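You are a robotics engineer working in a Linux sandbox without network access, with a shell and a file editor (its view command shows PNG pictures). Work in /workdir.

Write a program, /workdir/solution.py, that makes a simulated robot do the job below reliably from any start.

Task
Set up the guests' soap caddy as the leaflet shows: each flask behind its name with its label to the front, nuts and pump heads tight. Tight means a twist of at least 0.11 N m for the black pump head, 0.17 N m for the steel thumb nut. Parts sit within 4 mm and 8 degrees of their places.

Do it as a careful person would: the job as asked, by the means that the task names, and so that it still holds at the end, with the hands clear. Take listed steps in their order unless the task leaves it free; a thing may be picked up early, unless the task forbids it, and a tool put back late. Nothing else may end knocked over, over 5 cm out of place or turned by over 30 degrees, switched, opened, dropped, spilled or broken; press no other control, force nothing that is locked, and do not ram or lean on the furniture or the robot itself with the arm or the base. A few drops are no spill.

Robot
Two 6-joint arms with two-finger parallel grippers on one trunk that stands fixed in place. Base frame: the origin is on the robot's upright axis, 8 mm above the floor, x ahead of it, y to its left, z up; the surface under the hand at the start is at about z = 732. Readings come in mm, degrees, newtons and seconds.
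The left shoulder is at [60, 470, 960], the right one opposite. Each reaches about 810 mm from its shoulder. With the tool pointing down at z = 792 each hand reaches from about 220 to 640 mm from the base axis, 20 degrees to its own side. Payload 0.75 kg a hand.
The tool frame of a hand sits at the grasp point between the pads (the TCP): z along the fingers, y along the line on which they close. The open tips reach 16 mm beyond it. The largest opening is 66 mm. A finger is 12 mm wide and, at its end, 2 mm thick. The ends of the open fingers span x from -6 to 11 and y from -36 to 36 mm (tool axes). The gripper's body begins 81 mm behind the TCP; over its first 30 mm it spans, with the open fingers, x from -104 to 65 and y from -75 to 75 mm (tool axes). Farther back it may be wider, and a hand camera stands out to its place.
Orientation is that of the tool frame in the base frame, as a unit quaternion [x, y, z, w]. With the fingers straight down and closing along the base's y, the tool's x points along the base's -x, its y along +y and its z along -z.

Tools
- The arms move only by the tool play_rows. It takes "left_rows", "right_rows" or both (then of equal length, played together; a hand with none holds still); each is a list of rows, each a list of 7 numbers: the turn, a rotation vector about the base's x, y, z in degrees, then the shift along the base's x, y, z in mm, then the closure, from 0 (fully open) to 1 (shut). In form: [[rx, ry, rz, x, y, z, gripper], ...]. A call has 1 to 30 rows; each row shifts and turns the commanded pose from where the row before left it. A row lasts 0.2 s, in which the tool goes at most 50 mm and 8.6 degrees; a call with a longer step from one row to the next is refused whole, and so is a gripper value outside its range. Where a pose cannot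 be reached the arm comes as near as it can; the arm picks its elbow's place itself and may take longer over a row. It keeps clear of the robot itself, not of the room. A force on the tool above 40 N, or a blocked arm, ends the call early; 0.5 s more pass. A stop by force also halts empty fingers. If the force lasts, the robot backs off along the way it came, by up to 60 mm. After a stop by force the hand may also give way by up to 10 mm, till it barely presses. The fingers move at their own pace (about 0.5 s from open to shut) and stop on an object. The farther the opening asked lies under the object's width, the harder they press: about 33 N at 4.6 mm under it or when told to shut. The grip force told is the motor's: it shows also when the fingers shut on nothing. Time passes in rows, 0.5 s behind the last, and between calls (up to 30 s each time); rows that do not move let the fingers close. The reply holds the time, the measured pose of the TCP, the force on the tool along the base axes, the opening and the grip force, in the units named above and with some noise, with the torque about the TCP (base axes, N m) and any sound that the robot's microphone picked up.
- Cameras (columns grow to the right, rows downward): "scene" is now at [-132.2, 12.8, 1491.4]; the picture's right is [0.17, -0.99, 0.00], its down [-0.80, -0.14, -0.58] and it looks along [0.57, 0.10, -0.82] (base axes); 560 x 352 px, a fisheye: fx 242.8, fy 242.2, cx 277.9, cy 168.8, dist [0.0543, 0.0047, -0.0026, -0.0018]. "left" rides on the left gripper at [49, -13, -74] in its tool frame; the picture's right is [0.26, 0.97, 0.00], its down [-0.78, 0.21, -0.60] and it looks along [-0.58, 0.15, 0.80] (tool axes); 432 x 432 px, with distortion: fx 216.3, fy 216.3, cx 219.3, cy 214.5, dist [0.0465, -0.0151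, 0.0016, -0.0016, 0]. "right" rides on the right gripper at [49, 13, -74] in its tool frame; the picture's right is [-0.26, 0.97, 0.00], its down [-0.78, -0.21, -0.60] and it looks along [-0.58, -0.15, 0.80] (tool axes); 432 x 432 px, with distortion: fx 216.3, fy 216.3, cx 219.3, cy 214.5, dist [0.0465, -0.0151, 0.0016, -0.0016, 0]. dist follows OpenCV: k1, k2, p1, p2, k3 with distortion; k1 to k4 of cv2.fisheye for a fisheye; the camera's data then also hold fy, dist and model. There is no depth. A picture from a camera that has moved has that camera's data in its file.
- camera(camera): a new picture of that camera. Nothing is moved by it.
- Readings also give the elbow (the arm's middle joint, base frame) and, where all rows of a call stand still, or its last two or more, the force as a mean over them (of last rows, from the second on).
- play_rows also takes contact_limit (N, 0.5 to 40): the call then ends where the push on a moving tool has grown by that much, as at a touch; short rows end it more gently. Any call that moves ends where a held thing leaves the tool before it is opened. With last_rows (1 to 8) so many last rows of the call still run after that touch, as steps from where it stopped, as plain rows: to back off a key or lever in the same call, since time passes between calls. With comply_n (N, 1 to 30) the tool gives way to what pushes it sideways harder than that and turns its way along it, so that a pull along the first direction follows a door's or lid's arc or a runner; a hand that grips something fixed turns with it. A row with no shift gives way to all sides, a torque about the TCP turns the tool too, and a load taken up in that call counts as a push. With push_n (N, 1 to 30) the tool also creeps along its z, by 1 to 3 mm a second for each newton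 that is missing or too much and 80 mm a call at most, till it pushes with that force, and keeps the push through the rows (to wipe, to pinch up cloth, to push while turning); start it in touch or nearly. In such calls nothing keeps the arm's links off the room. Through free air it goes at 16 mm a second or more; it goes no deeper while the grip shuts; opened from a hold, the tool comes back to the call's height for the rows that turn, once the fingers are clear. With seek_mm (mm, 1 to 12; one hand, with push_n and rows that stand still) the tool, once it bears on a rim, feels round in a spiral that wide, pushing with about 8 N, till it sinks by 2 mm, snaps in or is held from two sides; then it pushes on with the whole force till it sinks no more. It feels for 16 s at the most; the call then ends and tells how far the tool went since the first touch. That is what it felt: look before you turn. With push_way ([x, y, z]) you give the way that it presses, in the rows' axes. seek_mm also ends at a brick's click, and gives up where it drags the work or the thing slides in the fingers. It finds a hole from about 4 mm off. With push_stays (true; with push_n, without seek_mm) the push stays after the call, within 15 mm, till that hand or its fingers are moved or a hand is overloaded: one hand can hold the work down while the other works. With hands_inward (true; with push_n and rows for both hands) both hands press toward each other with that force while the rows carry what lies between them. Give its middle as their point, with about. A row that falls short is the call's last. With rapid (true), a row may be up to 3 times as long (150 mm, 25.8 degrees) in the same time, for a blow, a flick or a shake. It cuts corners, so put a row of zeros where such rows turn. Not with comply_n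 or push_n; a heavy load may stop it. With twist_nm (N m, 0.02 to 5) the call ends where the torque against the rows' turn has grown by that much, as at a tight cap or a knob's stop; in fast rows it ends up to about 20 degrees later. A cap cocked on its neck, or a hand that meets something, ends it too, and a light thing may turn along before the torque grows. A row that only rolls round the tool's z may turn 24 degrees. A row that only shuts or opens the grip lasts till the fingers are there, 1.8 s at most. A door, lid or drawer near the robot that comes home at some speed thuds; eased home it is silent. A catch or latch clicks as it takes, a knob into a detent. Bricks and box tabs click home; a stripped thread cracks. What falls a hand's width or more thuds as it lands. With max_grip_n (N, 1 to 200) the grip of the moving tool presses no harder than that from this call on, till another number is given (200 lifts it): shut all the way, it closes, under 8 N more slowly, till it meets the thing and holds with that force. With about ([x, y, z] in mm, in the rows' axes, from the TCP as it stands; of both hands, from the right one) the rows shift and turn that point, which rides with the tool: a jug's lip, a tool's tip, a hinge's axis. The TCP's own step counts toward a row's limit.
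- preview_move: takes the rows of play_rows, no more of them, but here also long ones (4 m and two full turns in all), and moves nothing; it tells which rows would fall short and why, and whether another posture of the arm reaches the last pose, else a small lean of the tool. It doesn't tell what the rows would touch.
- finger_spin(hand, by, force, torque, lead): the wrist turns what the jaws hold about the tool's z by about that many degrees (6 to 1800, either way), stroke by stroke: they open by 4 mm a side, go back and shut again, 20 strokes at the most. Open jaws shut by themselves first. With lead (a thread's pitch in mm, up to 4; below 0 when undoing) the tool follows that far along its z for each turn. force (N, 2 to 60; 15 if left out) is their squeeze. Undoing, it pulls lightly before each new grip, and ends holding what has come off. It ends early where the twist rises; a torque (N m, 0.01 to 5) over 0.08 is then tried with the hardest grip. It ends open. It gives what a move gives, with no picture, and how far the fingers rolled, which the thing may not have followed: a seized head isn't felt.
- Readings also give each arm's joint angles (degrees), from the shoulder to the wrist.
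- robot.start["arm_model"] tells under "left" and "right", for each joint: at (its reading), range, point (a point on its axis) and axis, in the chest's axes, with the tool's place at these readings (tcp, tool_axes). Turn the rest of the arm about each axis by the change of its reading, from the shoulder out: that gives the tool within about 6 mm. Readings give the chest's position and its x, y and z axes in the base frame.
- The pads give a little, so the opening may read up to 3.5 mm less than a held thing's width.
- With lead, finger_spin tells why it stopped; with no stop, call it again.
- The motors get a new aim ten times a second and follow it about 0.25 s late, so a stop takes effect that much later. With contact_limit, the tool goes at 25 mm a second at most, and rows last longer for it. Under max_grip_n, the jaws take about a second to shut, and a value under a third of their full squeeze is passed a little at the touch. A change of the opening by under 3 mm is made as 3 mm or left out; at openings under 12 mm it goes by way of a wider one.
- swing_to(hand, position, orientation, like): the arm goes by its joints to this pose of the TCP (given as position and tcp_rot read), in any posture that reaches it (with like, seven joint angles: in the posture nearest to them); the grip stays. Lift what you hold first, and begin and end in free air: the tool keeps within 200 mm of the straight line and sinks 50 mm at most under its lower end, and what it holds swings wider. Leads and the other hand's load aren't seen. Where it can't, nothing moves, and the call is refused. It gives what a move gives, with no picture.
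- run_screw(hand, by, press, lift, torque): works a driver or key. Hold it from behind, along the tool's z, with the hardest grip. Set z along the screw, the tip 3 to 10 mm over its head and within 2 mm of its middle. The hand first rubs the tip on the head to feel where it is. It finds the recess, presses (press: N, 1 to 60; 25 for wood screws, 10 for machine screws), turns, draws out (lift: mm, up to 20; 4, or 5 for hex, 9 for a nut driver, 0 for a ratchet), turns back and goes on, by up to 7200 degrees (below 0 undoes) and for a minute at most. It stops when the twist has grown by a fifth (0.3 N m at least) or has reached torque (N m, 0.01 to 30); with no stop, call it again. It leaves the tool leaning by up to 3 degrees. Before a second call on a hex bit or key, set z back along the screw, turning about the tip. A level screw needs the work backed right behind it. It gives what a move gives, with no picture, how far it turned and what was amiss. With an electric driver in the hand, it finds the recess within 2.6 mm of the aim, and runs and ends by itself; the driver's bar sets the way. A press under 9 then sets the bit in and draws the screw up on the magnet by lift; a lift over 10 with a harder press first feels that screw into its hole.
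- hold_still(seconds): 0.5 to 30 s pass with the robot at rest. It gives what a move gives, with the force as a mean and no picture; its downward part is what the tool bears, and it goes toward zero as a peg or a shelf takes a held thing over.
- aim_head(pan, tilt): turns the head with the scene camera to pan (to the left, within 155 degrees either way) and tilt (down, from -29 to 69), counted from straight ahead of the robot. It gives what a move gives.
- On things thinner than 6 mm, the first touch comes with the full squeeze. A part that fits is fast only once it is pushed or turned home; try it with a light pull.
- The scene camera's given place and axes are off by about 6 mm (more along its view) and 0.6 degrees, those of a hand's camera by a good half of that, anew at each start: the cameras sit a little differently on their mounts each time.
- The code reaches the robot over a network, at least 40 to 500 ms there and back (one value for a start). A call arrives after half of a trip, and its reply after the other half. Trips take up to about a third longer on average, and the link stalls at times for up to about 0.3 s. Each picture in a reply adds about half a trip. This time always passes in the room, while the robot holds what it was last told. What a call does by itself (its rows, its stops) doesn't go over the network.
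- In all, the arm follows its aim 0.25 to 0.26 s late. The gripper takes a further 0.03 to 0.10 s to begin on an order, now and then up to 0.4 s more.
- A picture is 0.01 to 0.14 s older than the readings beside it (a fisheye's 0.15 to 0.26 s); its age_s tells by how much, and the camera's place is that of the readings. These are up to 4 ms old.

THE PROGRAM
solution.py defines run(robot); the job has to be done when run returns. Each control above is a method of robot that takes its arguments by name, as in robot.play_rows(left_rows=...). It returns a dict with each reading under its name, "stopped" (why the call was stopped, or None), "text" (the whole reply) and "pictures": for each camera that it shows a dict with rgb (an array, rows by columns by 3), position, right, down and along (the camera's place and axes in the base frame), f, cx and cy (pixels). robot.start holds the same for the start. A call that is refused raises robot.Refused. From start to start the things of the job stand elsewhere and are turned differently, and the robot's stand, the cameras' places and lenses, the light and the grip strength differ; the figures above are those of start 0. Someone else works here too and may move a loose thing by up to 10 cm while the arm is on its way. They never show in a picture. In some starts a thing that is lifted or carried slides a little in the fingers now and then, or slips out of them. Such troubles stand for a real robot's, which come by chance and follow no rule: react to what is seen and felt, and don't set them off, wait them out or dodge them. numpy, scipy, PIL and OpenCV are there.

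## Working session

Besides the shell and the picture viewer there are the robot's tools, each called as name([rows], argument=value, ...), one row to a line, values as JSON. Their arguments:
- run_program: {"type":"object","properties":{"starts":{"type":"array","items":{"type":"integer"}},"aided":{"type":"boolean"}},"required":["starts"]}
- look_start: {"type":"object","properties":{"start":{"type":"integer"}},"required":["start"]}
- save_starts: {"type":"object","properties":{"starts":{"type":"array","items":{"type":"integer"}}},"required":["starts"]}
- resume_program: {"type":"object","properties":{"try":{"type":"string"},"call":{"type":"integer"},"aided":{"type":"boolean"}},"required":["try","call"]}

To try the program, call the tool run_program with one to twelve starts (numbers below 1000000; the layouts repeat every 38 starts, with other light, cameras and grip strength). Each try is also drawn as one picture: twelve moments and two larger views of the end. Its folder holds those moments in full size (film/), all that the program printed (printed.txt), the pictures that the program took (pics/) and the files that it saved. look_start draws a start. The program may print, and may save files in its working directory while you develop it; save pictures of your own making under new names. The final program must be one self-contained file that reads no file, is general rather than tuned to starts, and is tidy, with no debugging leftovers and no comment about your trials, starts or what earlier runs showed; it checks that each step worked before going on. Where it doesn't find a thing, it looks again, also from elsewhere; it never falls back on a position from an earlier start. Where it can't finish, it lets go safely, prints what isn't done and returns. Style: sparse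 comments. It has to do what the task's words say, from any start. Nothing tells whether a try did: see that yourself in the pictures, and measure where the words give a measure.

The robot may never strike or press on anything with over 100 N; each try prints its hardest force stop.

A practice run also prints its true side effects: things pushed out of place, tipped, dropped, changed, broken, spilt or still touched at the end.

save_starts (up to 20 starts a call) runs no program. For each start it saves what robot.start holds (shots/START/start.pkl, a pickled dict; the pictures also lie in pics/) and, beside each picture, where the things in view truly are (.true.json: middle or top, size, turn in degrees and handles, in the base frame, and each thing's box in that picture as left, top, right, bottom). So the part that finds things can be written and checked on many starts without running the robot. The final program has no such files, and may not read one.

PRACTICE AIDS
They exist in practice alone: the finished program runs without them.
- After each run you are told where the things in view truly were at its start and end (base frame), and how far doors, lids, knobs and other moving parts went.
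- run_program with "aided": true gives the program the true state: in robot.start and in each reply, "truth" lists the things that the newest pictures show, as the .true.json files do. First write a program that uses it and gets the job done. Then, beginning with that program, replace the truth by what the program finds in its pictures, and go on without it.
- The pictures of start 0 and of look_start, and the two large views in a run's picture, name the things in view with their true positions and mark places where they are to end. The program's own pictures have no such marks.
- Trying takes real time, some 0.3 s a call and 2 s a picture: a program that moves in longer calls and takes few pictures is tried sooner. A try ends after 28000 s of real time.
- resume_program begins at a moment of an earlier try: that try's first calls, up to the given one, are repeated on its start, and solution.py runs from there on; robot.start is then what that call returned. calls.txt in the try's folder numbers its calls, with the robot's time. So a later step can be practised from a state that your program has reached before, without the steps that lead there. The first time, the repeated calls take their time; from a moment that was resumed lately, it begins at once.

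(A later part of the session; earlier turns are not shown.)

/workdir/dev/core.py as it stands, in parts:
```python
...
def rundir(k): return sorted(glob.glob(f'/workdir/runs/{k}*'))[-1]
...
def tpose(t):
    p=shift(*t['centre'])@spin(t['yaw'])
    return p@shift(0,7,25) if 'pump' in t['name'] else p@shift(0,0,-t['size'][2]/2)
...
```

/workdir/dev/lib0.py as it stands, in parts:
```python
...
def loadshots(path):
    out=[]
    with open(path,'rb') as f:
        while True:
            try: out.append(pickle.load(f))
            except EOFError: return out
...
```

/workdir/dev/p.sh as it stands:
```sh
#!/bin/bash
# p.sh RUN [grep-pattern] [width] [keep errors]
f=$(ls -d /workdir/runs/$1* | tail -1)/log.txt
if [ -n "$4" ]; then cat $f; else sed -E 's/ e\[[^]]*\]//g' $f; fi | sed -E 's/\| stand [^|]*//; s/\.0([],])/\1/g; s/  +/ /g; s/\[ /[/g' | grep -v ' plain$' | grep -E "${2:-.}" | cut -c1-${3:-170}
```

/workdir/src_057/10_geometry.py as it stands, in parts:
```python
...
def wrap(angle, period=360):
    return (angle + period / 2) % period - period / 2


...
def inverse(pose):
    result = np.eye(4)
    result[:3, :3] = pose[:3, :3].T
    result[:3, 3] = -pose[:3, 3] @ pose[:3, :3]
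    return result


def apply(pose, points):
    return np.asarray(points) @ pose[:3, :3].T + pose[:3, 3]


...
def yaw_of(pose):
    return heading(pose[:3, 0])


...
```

run_program(starts=[402,403,404,405,406,407,408,409,410,411,413,414], aided=true)

```text
start 402: the program ran to its end; ended at 2454 s after 1279 calls; force stops 0; side effects: none; picture: runs/062_start402/film.png
truly, at the start (base frame, mm): black bottle caddy middle [474.0, 100.0, 817.0], turned -92.0 degrees; steel drip dish middle [318.0, 257.0, 751.0], turned 154.0 degrees; teal shampoo flask middle [526.0, 356.0, 815.0], turned -67.0 degrees; pink conditioner flask middle [456.0, 461.0, 815.0], turned -114.0 degrees; orange shower gel flask middle [588.0, 166.0, 815.0], turned -92.0 degrees; silver lock plate middle [346.0, 45.0, 761.0], turned -99.0 degrees; steel thumb nut middle [272.0, -88.0, 752.0], turned -20.0 degrees; steel thumb nut middle [331.0, -147.0, 752.0], turned 110.0 degrees; black pump head middle [497.0, -149.0, 833.0], turned -95.0 degrees; black pump head middle [491.0, -211.0, 833.0], turned -95.0 degrees; black pump head middle [486.0, -273.0, 833.0], turned -95.0 degrees; grey plate rest middle [346.0, 45.0, 751.0], turned -99.0 degrees; grey drying stand middle [498.0, -212.0, 801.0], turned -95.0 degrees; soap caddy leaflet middle [759.0, 253.0, 877.0], turned -82.0 degrees
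truly, at the end (base frame, mm): black bottle caddy middle [474.0, 98.0, 817.0], turned -94.0 degrees; steel drip dish middle [444.0, 101.0, 761.0], turned -94.0 degrees; teal shampoo flask middle [504.0, 158.0, 825.0], turned -95.0 degrees; pink conditioner flask middle [499.0, 97.0, 825.0], turned -95.0 degrees; orange shower gel flask middle [494.0, 34.0, 825.0], turned -96.0 degrees; silver lock plate middle [499.0, 97.0, 878.0], turned 85.0 degrees; steel thumb nut middle [490.0, -15.0, 889.0], turned 1.0 degrees; black pump head middle [497.0, 158.0, 857.0], turned -94.0 degrees; black pump head middle [492.0, 97.0, 857.0], turned -93.0 degrees; black pump head middle [487.0, 35.0, 857.0], turned -98.0 degrees; grey drying stand middle [499.0, -212.0, 801.0], turned -95.0 degrees
32 drip dish: the dish does not sit right
1273 The caddy is set up.
pecks 24 moves 13 cpu 133 di te pi or lo nu pu pu pu

start 403: the program ran to its end; ended at 1892 s after 985 calls; force stops 0; side effects: none; picture: runs/062_start403/film.png
truly, at the start (base frame, mm): black bottle caddy middle [416.0, 55.0, 809.0], turned -78.0 degrees; steel drip dish middle [308.0, 379.0, 743.0], turned 113.0 degrees; teal shampoo flask middle [423.0, 427.0, 807.0], turned -72.0 degrees; pink conditioner flask middle [400.0, 542.0, 807.0], turned -52.0 degrees; orange shower gel flask middle [420.0, 273.0, 807.0], turned -110.0 degrees; silver lock plate middle [232.0, 103.0, 753.0], turned -80.0 degrees; steel thumb nut middle [232.0, -122.0, 744.0], turned -99.0 degrees; steel thumb nut middle [308.0, -91.0, 744.0], turned -44.0 degrees; black pump head middle [513.0, -153.0, 825.0], turned -74.0 degrees; black pump head middle [530.0, -213.0, 825.0], turned -74.0 degrees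; black pump head middle [547.0, -272.0, 825.0], turned -74.0 degrees; grey plate rest middle [232.0, 103.0, 743.0], turned -80.0 degrees; grey drying stand middle [537.0, -211.0, 793.0], turned -74.0 degrees; soap caddy leaflet middle [609.0, 432.0, 869.0], turned -87.0 degrees
truly, at the end (base frame, mm): black bottle caddy middle [415.0, 54.0, 809.0], turned -78.0 degrees; steel drip dish middle [387.0, 47.0, 753.0], turned 102.0 degrees; teal shampoo flask middle [427.0, 120.0, 817.0], turned -79.0 degrees; pink conditioner flask middle [440.0, 60.0, 817.0], turned -79.0 degrees; orange shower gel flask middle [453.0, -1.0, 817.0], turned -80.0 degrees; silver lock plate middle [439.0, 59.0, 870.0], turned 102.0 degrees; steel thumb nut middle [416.0, 169.0, 881.0], turned -133.0 degrees; black pump head middle [420.0, 119.0, 849.0], turned -78.0 degrees; black pump head middle [433.0, 58.0, 849.0], turned -74.0 degrees; black pump head middle [446.0, -3.0, 849.0], turned -76.0 degrees; soap caddy leaflet middle [609.0, 432.0, 869.0], turned -87.0 degrees
979 The caddy is set up.
pecks 12 moves 12 cpu 123 di te pi or lo nu nu pu pu pu

start 404: the program ran to its end; ended at 1109 s after 643 calls; force stops 1, the hardest at 47 N; side effects: none; picture: runs/062_start404/film.png
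truly, at the start (base frame, mm): black bottle caddy middle [383.0, -127.0, 806.0], turned -124.0 degrees; steel drip dish middle [362.0, 254.0, 740.0], turned -94.0 degrees; teal shampoo flask middle [515.0, 119.0, 804.0], turned -76.0 degrees; pink conditioner flask middle [421.0, 390.0, 804.0], turned -112.0 degrees; orange shower gel flask middle [426.0, 136.0, 804.0], turned -140.0 degrees; silver lock plate middle [242.0, -4.0, 750.0], turned -89.0 degrees; steel thumb nut middle [301.0, -292.0, 741.0], turned -72.0 degrees; black pump head middle [385.0, -360.0, 822.0], turned -91.0 degrees; black pump head middle [384.0, -422.0, 822.0], turned -91.0 degrees; black pump head middle [382.0, -484.0, 822.0], turned -91.0 degrees; grey plate rest middle [242.0, -4.0, 740.0], turned -89.0 degrees; grey drying stand middle [391.0, -422.0, 790.0], turned -91.0 degrees; soap caddy leaflet middle [717.0, 155.0, 866.0], turned -91.0 degrees; notebook middle [607.0, -498.0, 740.0], turned -19.0 degrees
truly, at the end (base frame, mm): black bottle caddy middle [383.0, -127.0, 806.0], turned -124.0 degrees; steel drip dish middle [360.0, -109.0, 750.0], turned 56.0 degrees; teal shampoo flask middle [439.0, -89.0, 814.0], turned -124.0 degrees; pink conditioner flask middle [405.0, -140.0, 814.0], turned -124.0 degrees; orange shower gel flask middle [370.0, -191.0, 814.0], turned -124.0 degrees; silver lock plate middle [408.0, -137.0, 888.0], turned 59.0 degrees; steel thumb nut middle [226.0, -222.0, 741.0], turned -125.0 degrees; steel thumb nut middle [301.0, -292.0, 741.0], turned -72.0 degrees; black pump head middle [385.0, -360.0, 822.0], turned -91.0 degrees; black pump head middle [384.0, -422.0, 822.0], turned -91.0 degrees; black pump head middle [382.0, -484.0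, 822.0], turned -91.0 degrees; grey drying stand middle [391.0, -422.0, 790.0], turned -91.0 degrees
258 !! [271] stopped in row 5 (right hand): the held thing left the tool; the commanded pose i
258 lock plate: stopped in row 5 (right hand): the held thing left the tool; the commanded pos
299 !! [355] stopped in row 1 (right hand): the force on the tool passed its limit at 47 N (th
299 lock plate: the plate does not go into its place
601 lock plate: no place to set the plate down
614 lock plate: no grip takes the plate to its place
614 lock plate: no place to set the plate down
614 Not done: lock plate, left thumb nut, right thumb nut, P teal flask, P pink flask, P orang
pecks 26 moves 8 cpu 121 di te pi or lo[-5.7  1.1 21. ]/3 nu[  70.6   -1.  -137. ]/0 pu[130.  113.7 -24. ]/33 pu[182.  147.5 -24. ]/33 pu[234.5 180.6 -24. ]/33

start 405: the program ran to its end; ended at 2241 s after 984 calls; force stops 0; side effects: none; picture: runs/062_start405/film.png
truly, at the start (base frame, mm): black bottle caddy middle [470.0, 8.0, 812.0], turned -84.0 degrees; steel drip dish middle [294.0, 340.0, 746.0], turned 176.0 degrees; teal shampoo flask middle [451.0, 387.0, 810.0], turned 144.0 degrees; pink conditioner flask middle [371.0, 463.0, 810.0], turned 165.0 degrees; orange shower gel flask middle [483.0, 218.0, 810.0], turned 16.0 degrees; silver lock plate middle [293.0, 57.0, 756.0], turned -75.0 degrees; steel thumb nut middle [269.0, -160.0, 747.0], turned -115.0 degrees; steel thumb nut middle [281.0, -226.0, 747.0], turned -112.0 degrees; black pump head middle [528.0, -193.0, 828.0], turned -57.0 degrees; black pump head middle [562.0, -245.0, 828.0], turned -57.0 degrees; black pump head middle [596.0, -297.0, 828.0], turned -57.0 degrees; grey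 plate rest middle [293.0, 57.0, 746.0], turned -75.0 degrees; grey drying stand middle [568.0, -241.0, 796.0], turned -57.0 degrees; soap caddy leaflet middle [679.0, 324.0, 872.0], turned -91.0 degrees
truly, at the end (base frame, mm): black bottle caddy middle [468.0, 8.0, 812.0], turned -87.0 degrees; steel drip dish middle [437.0, 6.0, 756.0], turned -87.0 degrees; teal shampoo flask middle [490.0, 71.0, 820.0], turned -89.0 degrees; pink conditioner flask middle [493.0, 9.0, 820.0], turned -89.0 degrees; orange shower gel flask middle [497.0, -53.0, 820.0], turned -89.0 degrees; silver lock plate middle [493.0, 10.0, 873.0], turned -87.0 degrees; black pump head middle [483.0, 71.0, 852.0], turned -85.0 degrees; black pump head middle [486.0, 9.0, 852.0], turned -85.0 degrees; black pump head middle [490.0, -53.0, 852.0], turned -86.0 degrees
978 The caddy is set up.
pecks 14 moves 10 cpu 117 di te pi or lo nu nu pu pu pu

start 406: the program ran to its end; ended at 1986 s after 1035 calls; force stops 0; side effects: none; picture: runs/062_start406/film.png
truly, at the start (base frame, mm): black bottle caddy middle [447.0, -48.0, 809.0], turned -117.0 degrees; steel drip dish middle [343.0, 190.0, 743.0], turned -86.0 degrees; teal shampoo flask middle [620.0, 247.0, 807.0], turned 165.0 degrees; pink conditioner flask middle [513.0, 310.0, 807.0], turned 67.0 degrees; orange shower gel flask middle [445.0, 227.0, 807.0], turned 100.0 degrees; silver lock plate middle [283.0, -35.0, 753.0], turned -83.0 degrees; steel thumb nut middle [240.0, -234.0, 744.0], turned -85.0 degrees; steel thumb nut middle [318.0, -329.0, 744.0], turned -78.0 degrees; black pump head middle [523.0, -340.0, 825.0], turned -135.0 degrees; black pump head middle [479.0, -384.0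, 825.0], turned -135.0 degrees; black pump head middle [436.0, -428.0, 825.0], turned -135.0 degrees; grey plate rest middle [283.0, -35.0, 743.0], turned -83.0 degrees; grey drying stand middle [484.0, -389.0, 793.0], turned -135.0 degrees
truly, at the end (base frame, mm): black bottle caddy middle [449.0, -55.0, 809.0], turned -120.0 degrees; steel drip dish middle [423.0, -40.0, 753.0], turned 60.0 degrees; teal shampoo flask middle [502.0, -14.0, 817.0], turned -122.0 degrees; pink conditioner flask middle [470.0, -67.0, 817.0], turned -121.0 degrees; orange shower gel flask middle [439.0, -121.0, 817.0], turned -123.0 degrees; silver lock plate middle [470.0, -67.0, 870.0], turned 60.0 degrees; steel thumb nut middle [414.0, -164.0, 881.0], turned 147.0 degrees; black pump head middle [496.0, -11.0, 849.0], turned -118.0 degrees; black pump head middle [464.0, -64.0, 849.0], turned -117.0 degrees; black pump head middle [433.0, -117.0, 849.0], turned -121.0 degrees; grey drying stand middle [482.0, -390.0, 793.0], turned -135.0 degrees
510 !! [549] None ['right hand out of reach, approached as far as the arm can: row 3 (row 3: j
1028 The caddy is set up.
pecks 14 moves 11 cpu 122 di te pi or lo nu nu pu pu pu

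start 407: the program ran to its end; ended at 3094 s after 1578 calls; force stops 0; side effects: none; picture: runs/062_start407/film.png
truly, at the start (base frame, mm): black bottle caddy middle [545.0, -71.0, 821.0], turned -115.0 degrees; steel drip dish middle [410.0, 388.0, 755.0], turned 106.0 degrees; teal shampoo flask middle [525.0, 347.0, 819.0], turned 173.0 degrees; pink conditioner flask middle [668.0, 323.0, 819.0], turned -104.0 degrees; orange shower gel flask middle [445.0, 182.0, 819.0], turned -112.0 degrees; silver lock plate middle [382.0, 23.0, 765.0], turned -79.0 degrees; steel thumb nut middle [365.0, -166.0, 756.0], turned -69.0 degrees; steel thumb nut middle [329.0, -299.0, 756.0], turned 150.0 degrees; black pump head middle [505.0, -267.0, 837.0], turned -112.0 degrees; black pump head middle [482.0, -324.0, 837.0], turned -112.0 degrees; black pump head middle [459.0, -382.0, 837.0], turned -112.0 degrees; grey plate rest middle [382.0, 23.0, 755.0], turned -79.0 degrees; grey drying stand middle [489.0, -327.0, 805.0], turned -112.0 degrees
truly, at the end (base frame, mm): black bottle caddy middle [555.0, -66.0, 821.0], turned -117.0 degrees; steel drip dish middle [530.0, -52.0, 765.0], turned -117.0 degrees; teal shampoo flask middle [606.0, -23.0, 829.0], turned -120.0 degrees; pink conditioner flask middle [577.0, -78.0, 829.0], turned -119.0 degrees; orange shower gel flask middle [549.0, -133.0, 829.0], turned -119.0 degrees; silver lock plate middle [578.0, -77.0, 882.0], turned -118.0 degrees; black pump head middle [600.0, -19.0, 861.0], turned -117.0 degrees; black pump head middle [571.0, -75.0, 861.0], turned -111.0 degrees; black pump head middle [542.0, -130.0, 861.0], turned -115.0 degrees; grey drying stand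 middle [489.0, -327.0, 805.0], turned -112.0 degrees
32 drip dish: no grip takes the dish to its place
387 !! [777] stopped in row 1 (left hand): the held thing left the tool; the commanded pose is
387 left thumb nut: stopped in row 1 (left hand): the held thing left the tool; the commanded 
1572 The caddy is set up.
pecks 20 moves 13 cpu 142 di te pi or lo nu nu pu pu[0.8 0.1 0. ]/6 pu

start 408: the program ran to its end; ended at 2155 s after 1137 calls; force stops 0; side effects: none; picture: runs/062_start408/film.png
truly, at the start (base frame, mm): black bottle caddy middle [461.0, 61.0, 807.0], turned -106.0 degrees; steel drip dish middle [233.0, 282.0, 741.0], turned -111.0 degrees; teal shampoo flask middle [387.0, 365.0, 805.0], turned -104.0 degrees; pink conditioner flask middle [298.0, 434.0, 805.0], turned 27.0 degrees; orange shower gel flask middle [357.0, 243.0, 805.0], turned -112.0 degrees; silver lock plate middle [287.0, 26.0, 751.0], turned -69.0 degrees; steel thumb nut middle [395.0, -160.0, 742.0], turned -160.0 degrees; steel thumb nut middle [335.0, -250.0, 742.0], turned -55.0 degrees; black pump head middle [514.0, -171.0, 823.0], turned -79.0 degrees; black pump head middle [527.0, -232.0, 823.0], turned -79.0 degrees; black pump head middle [539.0, -292.0, 823.0], turned -79.0 degrees; grey plate rest middle [287.0, 26.0, 741.0], turned -69.0 degrees; grey drying stand middle [534.0, -230.0, 791.0], turned -79.0 degrees
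truly, at the end (base frame, mm): black bottle caddy middle [465.0, 63.0, 807.0], turned -107.0 degrees; steel drip dish middle [437.0, 71.0, 751.0], turned -107.0 degrees; teal shampoo flask middle [508.0, 114.0, 815.0], turned -108.0 degrees; pink conditioner flask middle [489.0, 56.0, 815.0], turned -108.0 degrees; orange shower gel flask middle [471.0, -4.0, 815.0], turned -110.0 degrees; silver lock plate middle [489.0, 55.0, 868.0], turned -108.0 degrees; black pump head middle [501.0, 116.0, 847.0], turned -108.0 degrees; black pump head middle [482.0, 58.0, 847.0], turned -110.0 degrees; black pump head middle [464.0, -2.0, 847.0], turned -104.0 degrees; soap caddy leaflet middle [552.0, 456.0, 866.0], turned -79.0 degrees
121 !! [134] stopped in row 7 (left hand): the held thing left the tool; the commanded pose is
121 pink flask: the pink flask did not come along
1131 The caddy is set up.
pecks 13 moves 14 cpu 134 di te pi or lo nu nu pu pu pu

start 409: the program ran to its end; ended at 2326 s after 1118 calls; force stops 0; side effects: none; picture: runs/062_start409/film.png
truly, at the start (base frame, mm): black bottle caddy middle [493.0, 64.0, 807.0], turned -81.0 degrees; steel drip dish middle [536.0, 377.0, 741.0], turned 109.0 degrees; teal shampoo flask middle [387.0, 321.0, 805.0], turned 121.0 degrees; pink conditioner flask middle [346.0, 473.0, 805.0], turned 144.0 degrees; orange shower gel flask middle [442.0, 248.0, 805.0], turned -57.0 degrees; silver lock plate middle [330.0, 27.0, 751.0], turned -79.0 degrees; steel thumb nut middle [470.0, -177.0, 741.0], turned 149.0 degrees; steel thumb nut middle [324.0, -210.0, 741.0], turned -107.0 degrees; black pump head middle [567.0, -201.0, 823.0], turned -86.0 degrees; black pump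 head middle [571.0, -263.0, 823.0], turned -86.0 degrees; black pump head middle [575.0, -325.0, 823.0], turned -86.0 degrees; grey plate rest middle [330.0, 27.0, 741.0], turned -79.0 degrees; grey drying stand middle [578.0, -263.0, 791.0], turned -86.0 degrees; soap caddy leaflet middle [733.0, 399.0, 866.0], turned -88.0 degrees
truly, at the end (base frame, mm): black bottle caddy middle [488.0, 59.0, 807.0], turned -85.0 degrees; steel drip dish middle [459.0, 55.0, 751.0], turned -85.0 degrees; teal shampoo flask middle [507.0, 123.0, 815.0], turned -86.0 degrees; pink conditioner flask middle [513.0, 62.0, 815.0], turned -86.0 degrees; orange shower gel flask middle [519.0, 0.0, 815.0], turned -87.0 degrees; silver lock plate middle [512.0, 62.0, 868.0], turned -85.0 degrees; black pump head middle [500.0, 123.0, 847.0], turned -87.0 degrees; black pump head middle [506.0, 61.0, 847.0], turned -84.0 degrees; black pump head middle [512.0, -1.0, 847.0], turned -85.0 degrees
1110 The caddy is set up.
pecks 12 moves 12 cpu 119 di te pi or lo nu nu pu pu pu

start 410: the program ran to its end; ended at 2200 s after 1220 calls; force stops 0; side effects: none; picture: runs/062_start410/film.png
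truly, at the start (base frame, mm): black bottle caddy middle [511.0, -69.0, 807.0], turned -63.0 degrees; steel drip dish middle [394.0, 323.0, 741.0], turned -56.0 degrees; teal shampoo flask middle [648.0, 143.0, 805.0], turned -83.0 degrees; pink conditioner flask middle [630.0, 396.0, 805.0], turned 74.0 degrees; orange shower gel flask middle [504.0, 179.0, 805.0], turned -90.0 degrees; silver lock plate middle [355.0, -118.0, 751.0], turned -92.0 degrees; steel thumb nut middle [341.0, -282.0, 741.0], turned -50.0 degrees; steel thumb nut middle [480.0, -386.0, 741.0], turned -158.0 degrees; black pump head middle [583.0, -291.0, 823.0], turned -64.0 degrees; black pump head middle [610.0, -347.0, 823.0], turned -64.0 degrees; black pump head middle [637.0, -402.0, 823.0], turned -64.0 degrees; grey plate rest middle [355.0, -118.0, 741.0], turned -92.0 degrees
truly, at the end (base frame, mm): black bottle caddy middle [507.0, -74.0, 807.0], turned -65.0 degrees; steel drip dish middle [478.0, -87.0, 751.0], turned -66.0 degrees; teal shampoo flask middle [504.0, -7.0, 815.0], turned -66.0 degrees; pink conditioner flask middle [530.0, -64.0, 815.0], turned -67.0 degrees; orange shower gel flask middle [555.0, -120.0, 815.0], turned -67.0 degrees; silver lock plate middle [529.0, -64.0, 868.0], turned -65.0 degrees; black pump head middle [498.0, -11.0, 847.0], turned -62.0 degrees; black pump head middle [525.0, -69.0, 847.0], turned -41.0 degrees; black pump head middle [548.0, -123.0, 847.0], turned -66.0 degrees
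872 P pink flask: the right hand cannot reach so far
1212 The caddy is set up.
pecks 12 moves 12 cpu 123 di te pi or lo nu pu pu[ 3.1  0.2 -0. ]/24 pu

start 411: the program ran to its end; ended at 2060 s after 984 calls; force stops 0; side effects: none; picture: runs/062_start411/film.png
truly, at the start (base frame, mm): black bottle caddy middle [405.0, 79.0, 818.0], turned -100.0 degrees; steel drip dish middle [546.0, 174.0, 752.0], turned 100.0 degrees; teal shampoo flask middle [361.0, 287.0, 816.0], turned -124.0 degrees; pink conditioner flask middle [564.0, 343.0, 816.0], turned 67.0 degrees; orange shower gel flask middle [465.0, 326.0, 816.0], turned -98.0 degrees; silver lock plate middle [253.0, 46.0, 762.0], turned -77.0 degrees; steel thumb nut middle [306.0, -158.0, 752.0], turned -87.0 degrees; steel thumb nut middle [382.0, -128.0, 752.0], turned -129.0 degrees; black pump head middle [506.0, -143.0, 834.0], turned -116.0 degrees; black pump head middle [479.0, -199.0, 834.0], turned -116.0 degrees; black pump head middle [453.0, -255.0, 834.0], turned -116.0 degrees; grey drying stand middle [486.0, -202.0, 802.0], turned -116.0 degrees; grey plate rest middle [253.0, 46.0, 752.0], turned -77.0 degrees; soap caddy leaflet middle [717.0, 325.0, 877.0], turned -93.0 degrees
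truly, at the end (base frame, mm): black bottle caddy middle [406.0, 78.0, 818.0], turned -101.0 degrees; steel drip dish middle [377.0, 83.0, 762.0], turned -101.0 degrees; teal shampoo flask middle [442.0, 134.0, 826.0], turned -102.0 degrees; pink conditioner flask middle [430.0, 73.0, 826.0], turned -102.0 degrees; orange shower gel flask middle [419.0, 12.0, 826.0], turned -104.0 degrees; silver lock plate middle [430.0, 74.0, 879.0], turned 79.0 degrees; steel thumb nut middle [409.0, -37.0, 889.0], turned 165.0 degrees; steel thumb nut middle [452.0, 183.0, 889.0], turned 143.0 degrees; black pump head middle [435.0, 135.0, 858.0], turned -102.0 degrees; black pump head middle [423.0, 74.0, 858.0], turned -101.0 degrees; black pump head middle [412.0, 13.0, 858.0], turned -98.0 degrees; grey drying stand middle [485.0, -202.0, 802.0], turned -116.0 degrees
978 The caddy is set up.
pecks 13 moves 12 cpu 123 di te pi or lo nu nu pu pu pu

start 413: the program ran to its end; ended at 2051 s after 1070 calls; force stops 0; side effects: none; picture: runs/062_start413/film.png
truly, at the start (base frame, mm): black bottle caddy middle [342.0, -9.0, 811.0], turned -91.0 degrees; steel drip dish middle [469.0, 21.0, 745.0], turned -114.0 degrees; teal shampoo flask middle [306.0, 337.0, 809.0], turned 30.0 degrees; pink conditioner flask middle [369.0, 459.0, 809.0], turned -35.0 degrees; orange shower gel flask middle [378.0, 179.0, 809.0], turned -104.0 degrees; silver lock plate middle [197.0, -15.0, 755.0], turned -75.0 degrees; steel thumb nut middle [385.0, -185.0, 746.0], turned 129.0 degrees; steel thumb nut middle [305.0, -299.0, 746.0], turned -11.0 degrees; black pump head middle [373.0, -273.0, 827.0], turned -82.0 degrees; black pump head middle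 [382.0, -335.0, 827.0], turned -82.0 degrees; black pump head middle [391.0, -396.0, 827.0], turned -82.0 degrees; grey drying stand middle [389.0, -334.0, 795.0], turned -82.0 degrees; grey plate rest middle [197.0, -15.0, 745.0], turned -75.0 degrees
truly, at the end (base frame, mm): black bottle caddy middle [343.0, -12.0, 811.0], turned -93.0 degrees; steel drip dish middle [314.0, -10.0, 755.0], turned -93.0 degrees; teal shampoo flask middle [372.0, 48.0, 819.0], turned -95.0 degrees; pink conditioner flask middle [368.0, -13.0, 819.0], turned -96.0 degrees; orange shower gel flask middle [364.0, -75.0, 819.0], turned -94.0 degrees; silver lock plate middle [369.0, -14.0, 872.0], turned 87.0 degrees; steel thumb nut middle [375.0, 99.0, 883.0], turned 18.0 degrees; steel thumb nut middle [362.0, -125.0, 883.0], turned -24.0 degrees; black pump head middle [365.0, 49.0, 851.0], turned -92.0 degrees; black pump head middle [361.0, -13.0, 851.0], turned -90.0 degrees; black pump head middle [357.0, -75.0, 851.0], turned -92.0 degrees; grey drying stand middle [388.0, -333.0, 795.0], turned -82.0 degrees; soap caddy leaflet middle [581.0, 362.0, 870.0], turned -97.0 degrees
218 !! [234] stopped in row 15 (right hand): the held thing left the tool; the commanded pose 
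218 lock plate: stopped in row 15 (right hand): the held thing left the tool; the commanded po
263 lock plate: the plate is not where it was
1061 The caddy is set up.
pecks 11 moves 16 cpu 155 di te pi or lo nu nu pu pu pu

start 414: the program ran to its end; ended at 1768 s after 914 calls; force stops 0; side effects: none; picture: runs/062_start414/film.png
truly, at the start (base frame, mm): black bottle caddy middle [417.0, 27.0, 807.0], turned -89.0 degrees; steel drip dish middle [554.0, 308.0, 741.0], turned 65.0 degrees; teal shampoo flask middle [431.0, 327.0, 805.0], turned -109.0 degrees; pink conditioner flask middle [524.0, 449.0, 805.0], turned -116.0 degrees; orange shower gel flask middle [331.0, 259.0, 805.0], turned 41.0 degrees; silver lock plate middle [239.0, 15.0, 751.0], turned -93.0 degrees; steel thumb nut middle [443.0, -138.0, 741.0], turned -40.0 degrees; steel thumb nut middle [348.0, -292.0, 741.0], turned -5.0 degrees; black pump head middle [426.0, -209.0, 823.0], turned -86.0 degrees; black pump head middle [430.0, -271.0, 823.0], turned -86.0 degrees; black pump head middle [435.0, -333.0, 823.0], turned -86.0 degrees; grey drying stand middle [437.0, -271.0, 791.0], turned -86.0 degrees; grey plate rest middle [239.0, 15.0, 741.0], turned -93.0 degrees
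truly, at the end (base frame, mm): black bottle caddy middle [418.0, 27.0, 807.0], turned -91.0 degrees; steel drip dish middle [387.0, 18.0, 753.0], turned -90.0 degrees; teal shampoo flask middle [444.0, 89.0, 815.0], turned -92.0 degrees; pink conditioner flask middle [443.0, 26.0, 815.0], turned -92.0 degrees; orange shower gel flask middle [442.0, -35.0, 815.0], turned -93.0 degrees; silver lock plate middle [442.0, 26.0, 868.0], turned -91.0 degrees; steel thumb nut middle [444.0, 139.0, 878.0], turned 44.0 degrees; black pump head middle [437.0, 89.0, 847.0], turned -92.0 degrees; black pump head middle [436.0, 26.0, 847.0], turned -89.0 degrees; black pump head middle [435.0, -35.0, 847.0], turned -90.0 degrees; grey drying stand middle [437.0, -271.0, 791.0], turned -86.0 degrees
908 The caddy is set up.
pecks 11 moves 11 cpu 117 di[9.5 0.3 2. ]/1 te pi or lo nu nu pu pu pu
```

```bash
cd /workdir/dev; ./p.sh 062_start414 . 210 e | sed -n '/recovered/,/done drip/p' | head -60; cat > t4.py <<'E'
from core import *
S=loadshots(rundir(sys.argv[1])+'/shots.pkl'); last=None
for s in S:
    T=s['truth'] or []; C=[tpose(t) for t in T if 'bottle caddy' in t['name']]; D=[t for t in T if sys.argv[2] in t['name']]
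    if C and D:
        e=np.r_[apply(inverse(C[0]),D[0]['centre']),wrap(D[0]['yaw']-yaw_of(C[0]),180),D[0]['tilt']]
        if last is None or norm(e-last)>1.5: print(s['n'],s['tag'],e); last=e
E
python3 t4.py 062_start414 dish | tail -12
```

```text
** CHECKPOINT 32 t 51.4 cpu 58 recovered
== [32] dish left lean 10 w1.5 to caddy cost 0.1 [0. -31.1 10. ] 0 True
#11 [35] left dish 0.83/520/1.5 e[-0.8 7.5 -4.3 -5.6]
#12 [37] left dish 0.82/528/0.5 e[-0.8 7.4 -4.8 -5.6]
#13 [39] left dish 0.83/567/0.5 e[-0.8 7.3 -4.5 -5.5]
#14 [43] left dish 0.81/291/3.7 e[-0.1 8.7 -3.3 -4.8]
#15 [48] left whole 0.67/566/2.9 | caddy 0.68/574/1.8 e[-0.2 7.9 -3. -4.3] | dish 0.74/291/3.8 e[-0.2 5.6 -4. -5. ]
#16 [49] right whole 0.56/957/1.3 | caddy 0.59/967/1.0 e[-0.2 8. -3. -3.8] | dish 0.54/346/5.1 e[0.6 5.9 0.9 -10.1]
#17 [52] left whole 0.53/254/1.2 | caddy 0.54/260/1.1 e[-0.2 8. -3. -3.8] | dish 0.77/306/4.5 e[-0.6 7.1 -0.4 -7.7]
#18 [53] right whole 0.62/891/0.9 | caddy 0.61/896/0.9 e[-0.2 8.1 -3. -3.7] | dish 0.49/351/5.7 e[-0.6 8. -0.9 -9.4]
#19 [55] left whole 0.62/297/3.6 | caddy 0.63/289/3.4 e[-0.2 5.7 -2.4 -4.2] | dish 0.76/220/1.5 e[-0.3 5.9 -0.3 -10.9]
#20 [56] right whole 0.56/879/2.1 | caddy 0.57/879/1.9 e[-0.3 5.9 -2.9 -4.3] | dish 0.62/354/2.9 e[0. 4.7 3.8 -13.8]
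 step [-0.5 -2.1 -0. -10.7]
 step [-0.3 -1. -0.1 -10.2]
 step [0.3 0.2 -1.2 -10.5]
 step [-0. 0.3 0.8 -8.5]
 step [-0.1 -1.1 0.8 -7.1]
 step [-0. -0.1 -0.1 -3.2]
 step [0.2 0.4 -0.5 -1.3]
 step [0. -0.6 1.3 0.5]
 step [0.2 0.4 0.5 1.9]
 step [0.1 -0.3 0.6 2.9]
 step [0.1 -0.5 0.5 4.4]
 step [-0. -0.9 0.4 6.3]
 [68] lowered dish [-10.3 3.4 0.1 -4.1 -3.7 -1.3] [-1.6, 1.3, 4.6] 1.9
 [69] down dish [-10.3 3.3 0.2 -1.6 -2.3 -2. ] [-8, 8.8, 5.1] 2.0
 [70] down dish [-10.4 3.1 0.2 2.7 1.8 -1.8] [-9.8, 11, 6] 2.0
#21 [74] left whole 0.65/1189/1.8 | caddy 0.65/737/2.6 e[-0.2 7.3 -3.3 -4.1] | dish 0.83/458/1.6 e[-0.4 6.1 5.9 -5.4]
#22 [75] right whole 0.54/1470/1.5 | caddy 0.58/1137/0.7 e[-0.1 7. -3.2 -4.2] | dish 0.68/374/5.9 e[-0.3 6.5 6.4 -5.8]
 [75] left dish [3.7 -1.5 0.8 -0.1 0.7 0.4]
** CHECKPOINT 75 t 140.6 cpu 61 done drip dish
0 [10] scene  [-278.6  141.9    7.   -26.     0. ]
14 [43] left dish [-278.6  139.9   34.   -26.     0. ]
15 [48] left dish [ -2.4 -24.   45.    0.   10. ]
17 [52] left dish [ -0.6 -32.   44.   -1.   14. ]
19 [55] left dish [ -0.6 -33.   42.    0.   21. ]
21 [74] left dish [  9.5 -30.2  19.    1.    2. ]
89 [281] right second nut [ 10.5 -31.2  20.    1.    2. ]
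91 [290] left second nut [  9.9 -30.4  19.    0.    2. ]
```

```bash
cd /workdir/dev; cat show.py | head -30; python3 show.py 062_start414 "[16,18,19,20,21,22]" 500 3 z
```

```text
from core import *
S=loadshots(rundir(sys.argv[1])+'/shots.pkl'); idx=eval(sys.argv[2]); sz=int(sys.argv[3]) if len(sys.argv)>3 else 432; nc=int(sys.argv[4]) if len(sys.argv)>4 else 4; opt=sys.argv[5] if len(sys.argv)>5 else ''
ims=[]
for i in idx:
    if i>=len(S): break
    s=S[i]; p=Picture(s['hand'],s['pic'],None); p.free=np.unpackbits(s['free']).reshape(p.free.shape)*1.
    roi=np.concatenate([m[0] for m in s['marks']]) if 'z' in opt and s['marks'] else np.array([[130,110],[310,290]]) if 'c' in opt else None
    ims.append(draw(p,[] if 'n' in opt else s['marks'],(sz,sz),roi,text=f"{s['n']} {s['tag']}"))
montage(ims,nc); print(len(S))
189
```

View /workdir/pics/m.png

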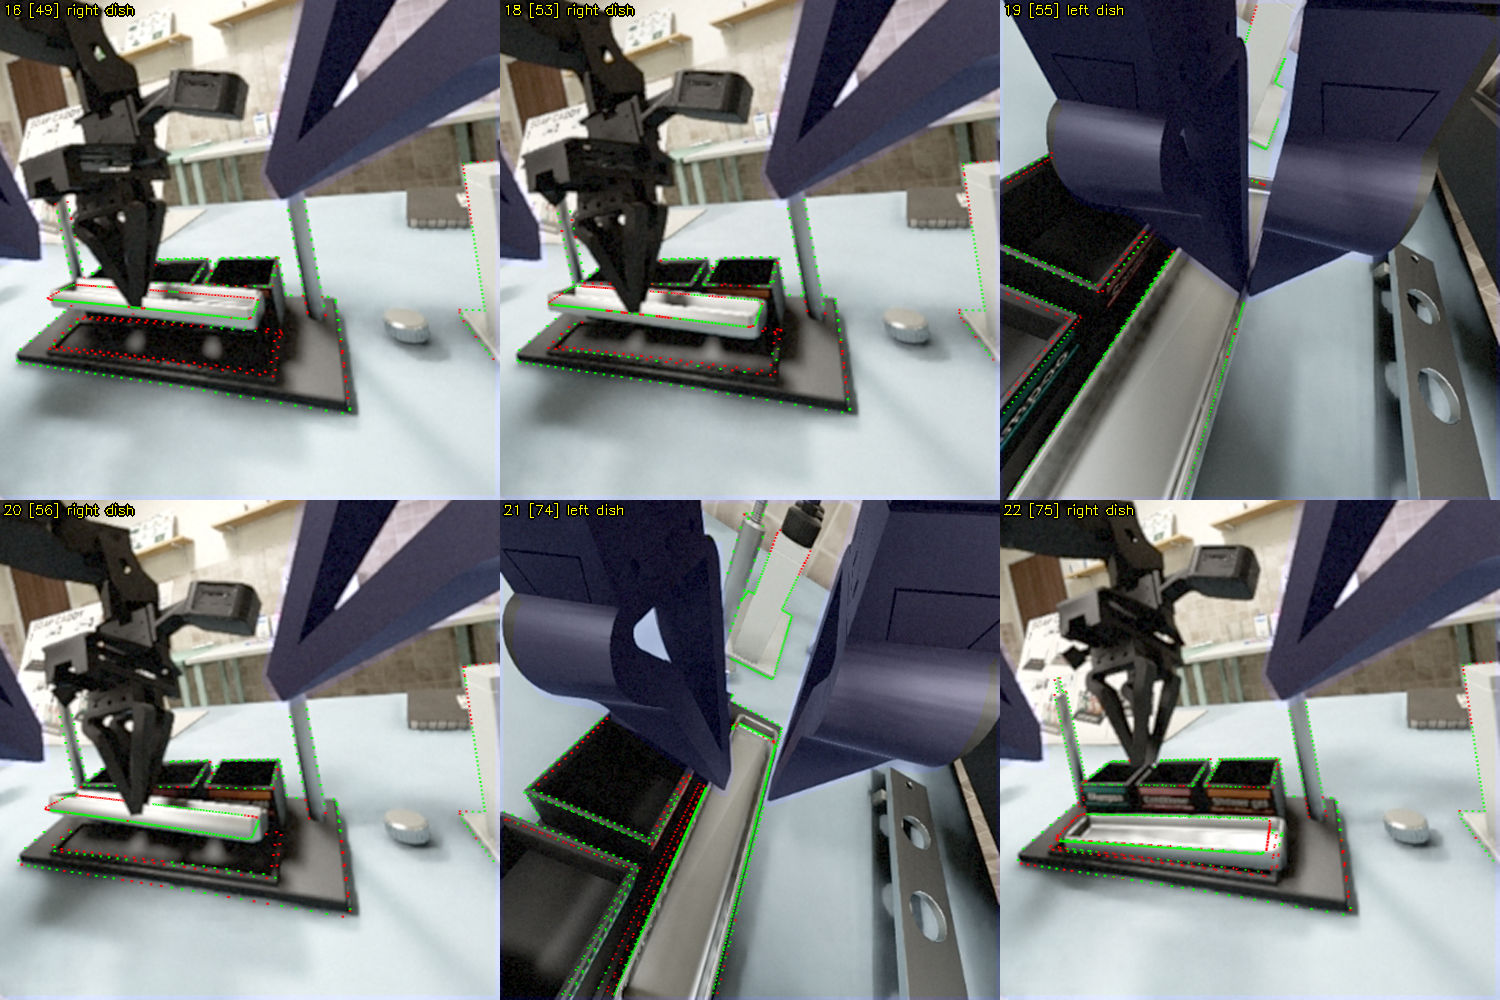

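```bash
cd /workdir/dev; cat t_dish2.py; ls -d ../runs/05[0-9]* ../runs/06* | sed 's/.*runs.//' | tr '\n' ' '; ./p.sh 062_start402 . 210 e | sed -n '/recovered/,/done drip/p' | grep -v 'choose\|step' | head -40
```

```text
from t_dish import *
seat=shift(0,-31.1,10)
H={'in':seat,'xp':seat@shift(2.5,0,2.75)@turn(0,-1.9,0),'xm':seat@shift(-2.5,0,2.75)@turn(0,1.9,0),'yp':seat@shift(0,3,2.75)@turn(9,0,0),'ym':seat@shift(0,-3,2.75)@turn(-9,0,0),'up':raised(seat,5.5)}
for st in eval(sys.argv[1]):
    S=loadshots(rundir(f'052_start{st}')+'/shots.pkl'); n=0
    for s in S:
        T=true_poses(s['truth'] or [])
        if s['hand']=='scene' or not all(k in T and k in s['poses'] for k in('dish','caddy')) or 'dish' not in s['tag']: continue
        loc=inverse(T['caddy'])@T['dish']
        if norm(loc[:3,3]-(0,-31.1,10))>8 or min(s['reply'][h+'_grip_width'] for h in HANDS)<8: continue
        p,B=setup(s,'dish'); n+=1
        if n>6: break
        r={k:Match(p,[(SHAPES['dish'],s['poses']['caddy']@g)]+B[1:],s['poses']['caddy']@g,np.diag(vec(.5,.25,1,1.2,1.2,.5)**2)) for k,g in H.items()}
        print(st,s['n'],s['hand'][0],loc[:3,3]-(0,-31.1,10),[t['tilt'] for t in s['truth'] if 'dish' in t['name']],round(r['in'].length),' '.join(f'{k}:{m.score*100:.0f}/{m.surprise:.1f}' for k,m in r.items()))
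050_start384 051_start386 052_start380 052_start381 052_start382 052_start383 052_start384 052_start385 052_start386 052_start388 052_start389 052_start390 053_start391 053_start392 053_start393 053_start394 053_start396 053_start398 054_start391 054_start392 054_start393 054_start394 054_start395 054_start396 054_start398 054_start399 055_start393 057_start386 057_start387 057_start395 057_start397 057_start412 057_start413 057_start415 057_start417 058_start400 058_start401 062_start402 062_start403 062_start404 062_start405 062_start406 062_start407 062_start408 062_start409 062_start410 062_start411 062_start413 062_start414 ** CHECKPOINT 32 t 57.1 cpu 58 recovered
== [32] dish left lean 0 w1.5 to caddy cost 0.0 [0. -31.1 10. ] 0 True
#11 [35] left whole 0.70/324/2.1 | caddy 0.71/324/1.3 e[-1.1 6.2 -10. -3.6] | dish 0.84/300/0.8 e[-0.6 6.3 -7.5 -3.7]
#12 [37] left whole 0.72/317/0.9 | caddy 0.72/317/0.9 e[-1.1 6.2 -10.1 -3.7] | dish 0.83/306/0.2 e[-0.7 6.3 -7.4 -3.8]
#13 [39] left whole 0.72/292/2.0 | caddy 0.71/292/2.0 e[-1. 6. -10.1 -3.3] | dish 0.81/327/0.7 e[-1.2 6.5 -7.2 -3.4]
#14 [43] left whole 0.58/56/0.6 | caddy 0.58/56/0.5 e[-1. 6. -10.1 -3.3] | dish 0.84/180/0.7 e[-0.9 6.6 -7. -3.6]
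#15 [47] left whole 0.59/251/3.2 | caddy 0.61/248/1.1 e[-1. 5.8 -9.9 -2.8] | dish 0.79/183/2.2 e[-0.7 5.2 -9. -6.1]
#16 [48] right whole 0.57/1008/3.0 | caddy 0.56/1011/2.1 e[-1.1 5.4 -10.1 -1.8] | dish 0.64/366/2.0 e[-0.7 4.9 -7.3 -4.7]
#17 [50] left whole 0.61/336/2.2 | caddy 0.60/338/2.0 e[-1.4 2. -9.9 -1.6] | dish 0.82/183/1.1 e[-0.9 5.1 -7.6 -5.4]
#18 [51] right whole 0.59/890/1.5 | caddy 0.59/898/1.0 e[-1.1 9.2 -10.1 -1.6] | dish 0.60/366/2.3 e[-0.9 5.4 -7.2 -4.9]
#19 [54] left whole 0.63/270/2.7 | caddy 0.64/307/2.5 e[-1.4 5.5 -10.2 -1.5] | dish 0.79/182/1.1 e[-0.2 5.4 -7.6 -5.7]
#20 [55] right whole 0.59/892/1.5 | caddy 0.60/894/1.3 e[-1.3 5.4 -10.2 -1.5] | dish 0.72/366/2.6 e[-0.1 6.3 -10.7 -2.5]
 [65] lowered dish [-9.4 2.5 0.2 -4. -4. 4.2] [-10.4, 9, 9.2] 2.3
 [66] down dish [-9.6 2.7 -0. 0.3 1.3 2.7] [-11, 10, 2.5] 2.0
 [67] down dish [-10.5 3.4 -0. 1. 2.2 2.6] [-16.2, 16.6, 7.5] 2.0
#21 [71] left whole 0.44/939/1.5 | caddy 0.60/541/1.1 e[-1. 7. -10. -1.5] | dish 0.78/398/4.8 e[-1.6 2.8 -7.3 -6.5]
#22 [72] right whole 0.49/1656/2.7 | caddy 0.57/1214/2.3 e[-1.1 5.2 -10.5 -1.4] | dish 0.66/360/8.2 e[-1.3 1. -6.5 -8.3]
 [72] left dish [3.9 0.2 -0.2 -2.2 -3.2 -6.9]
Setback at the drip dish: the dish does not sit right
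** CHECKPOINT 72 t 146.2 cpu 61 recover
** CHECKPOINT 101 t 204.6 cpu 66 recovered
== [101] dish left lean 0 w1.5 to caddy cost 3.5 [0. -31.1 10. ] 0 True
#34 [104] left whole 0.57/1304/2.7 | caddy 0.60/790/1.5 e[-1.1 5.8 -9.3 -2.2] | dish 0.59/542/1.7 e[-1.1 7.9 -8.7 -9. ]
#35 [107] left whole 0.57/1148/1.3 | caddy 0.60/595/0.7 e[-1.2 5.7 -9.2 -2.1] | dish 0.70/560/4.9 e[-1.5 8.3 -14.5 -8.5]
#36 [111] left whole 0.71/1058/1.0 | caddy 0.66/461/1.2 e[-1.1 5.8 -9.1 -2.1] | dish 0.79/594/1.5 e[-1.5 8.1 -15.8 -8.4]
#37 [124] left whole 0.69/336/0.9 | caddy 0.70/336/0.7 e[-1.1 5.7 -9.1 -2.1] | dish 0.80/288/2.9 e[-0. 8.5 -16. -6.8]
#38 [128] left whole 0.66/439/2.6 | caddy 0.69/441/1.8 e[-1.1 5.6 -9.1 -2. ] | dish 0.79/282/2.3 e[0.7 4.8 -15.4 -6.9]
#39 [129] right whole 0.56/1055/2.2 | caddy 0.57/1048/1.5 e[-1.1 5.7 -9.1 -2.1] | dish 0.51/338/6.0 e[0.4 5.4 -13.3 -6.6]
#40 [132] left whole 0.56/183/1.2 | caddy 0.59/188/1.4 e[-1.1 5.7 -9.1 -2.1] | dish 0.77/286/1.4 e[0. 5.4 -12.7 -7.3]
#41 [133] right whole 0.59/982/1.3 | caddy 0.61/971/1.3 e[-1.1 5.8 -9.1 -2.1] | dish 0.59/375/3.6 e[0.1 5.3 -12. -6.3]
#42 [135] left whole 0.69/182/0.8 | caddy 0.69/226/0.7 e[-2.3 4.9 -8.6 -2.1] | dish 0.78/288/1.3 e[-0.1 5.3 -12. -6. ]
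#43 [136] right whole 0.53/1025/1.2 | caddy 0.53/1025/1.3 e[-2.2 5.1 -8.6 -2.1] | dish 0.60/376/2.7 e[-0. 5.3 -11.5 -5.5]
 [146] lowered dish [-10.2 3.1 0.1 -3.6 -4.9 0.9] [-9.8, 9.8, 9.3] 2.3
 [147] down dish [-10.1 2.9 0. -0. -0.4 0.2] [-12, 9.9, 6.1] 2.3
 [148] down dish [-10.2 3.1 0.4 2.9 2.4 -0. ] [-12.4, 9.9, 7.7] 2.3
#44 [152] left whole 0.61/1177/2.3 | caddy 0.56/840/1.7 e[-0.6 6.1 -8.5 -2.1] | dish 0.75/336/1.1 e[-0.8 5.8 -7.3 -1.1]
#45 [153] right whole 0.45/1634/1.8 | caddy 0.53/1190/1.9 e[-0.7 6.1 -8.9 -2.1] | dish 0.47/430/4.8 e[-0.8 5. -8.8 -2.6]
 [153] left dish [-3.6 0.5 -0.1 0.3 0. -0.4]
** CHECKPOINT 153 t 283.7 cpu 70 done drip dish
```

```bash
cd /workdir/dev; python3 t4.py 062_start402 dish | head -12; python3 show.py 062_start402 "[16,17,18,20,21,22]" 500 3 z
```

```text
0 [10] scene  [-151.5 -161.4    7.    66.     0. ]
14 [43] left dish [-153.4 -164.5   34.    66.     1. ]
15 [47] left dish [  1. -29.  45.   0.  11.]
17 [50] left dish [ -0.8 -34.   44.    0.    9. ]
19 [54] left dish [ -3.  -30.1  39.   -1.   10. ]
21 [71] left dish [  1. -30.  17.   0.   0.]
37 [124] left dish [ -0.9 -31.1  41.   -1.    4. ]
38 [128] left dish [ -7.  -29.3  53.   -1.   13. ]
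40 [132] left dish [ -9.7 -36.4  45.   -1.   14. ]
42 [135] left dish [ -8.7 -36.3  42.   -1.   14. ]
44 [152] left dish [  0. -30.  17.   0.   0.]
243
```

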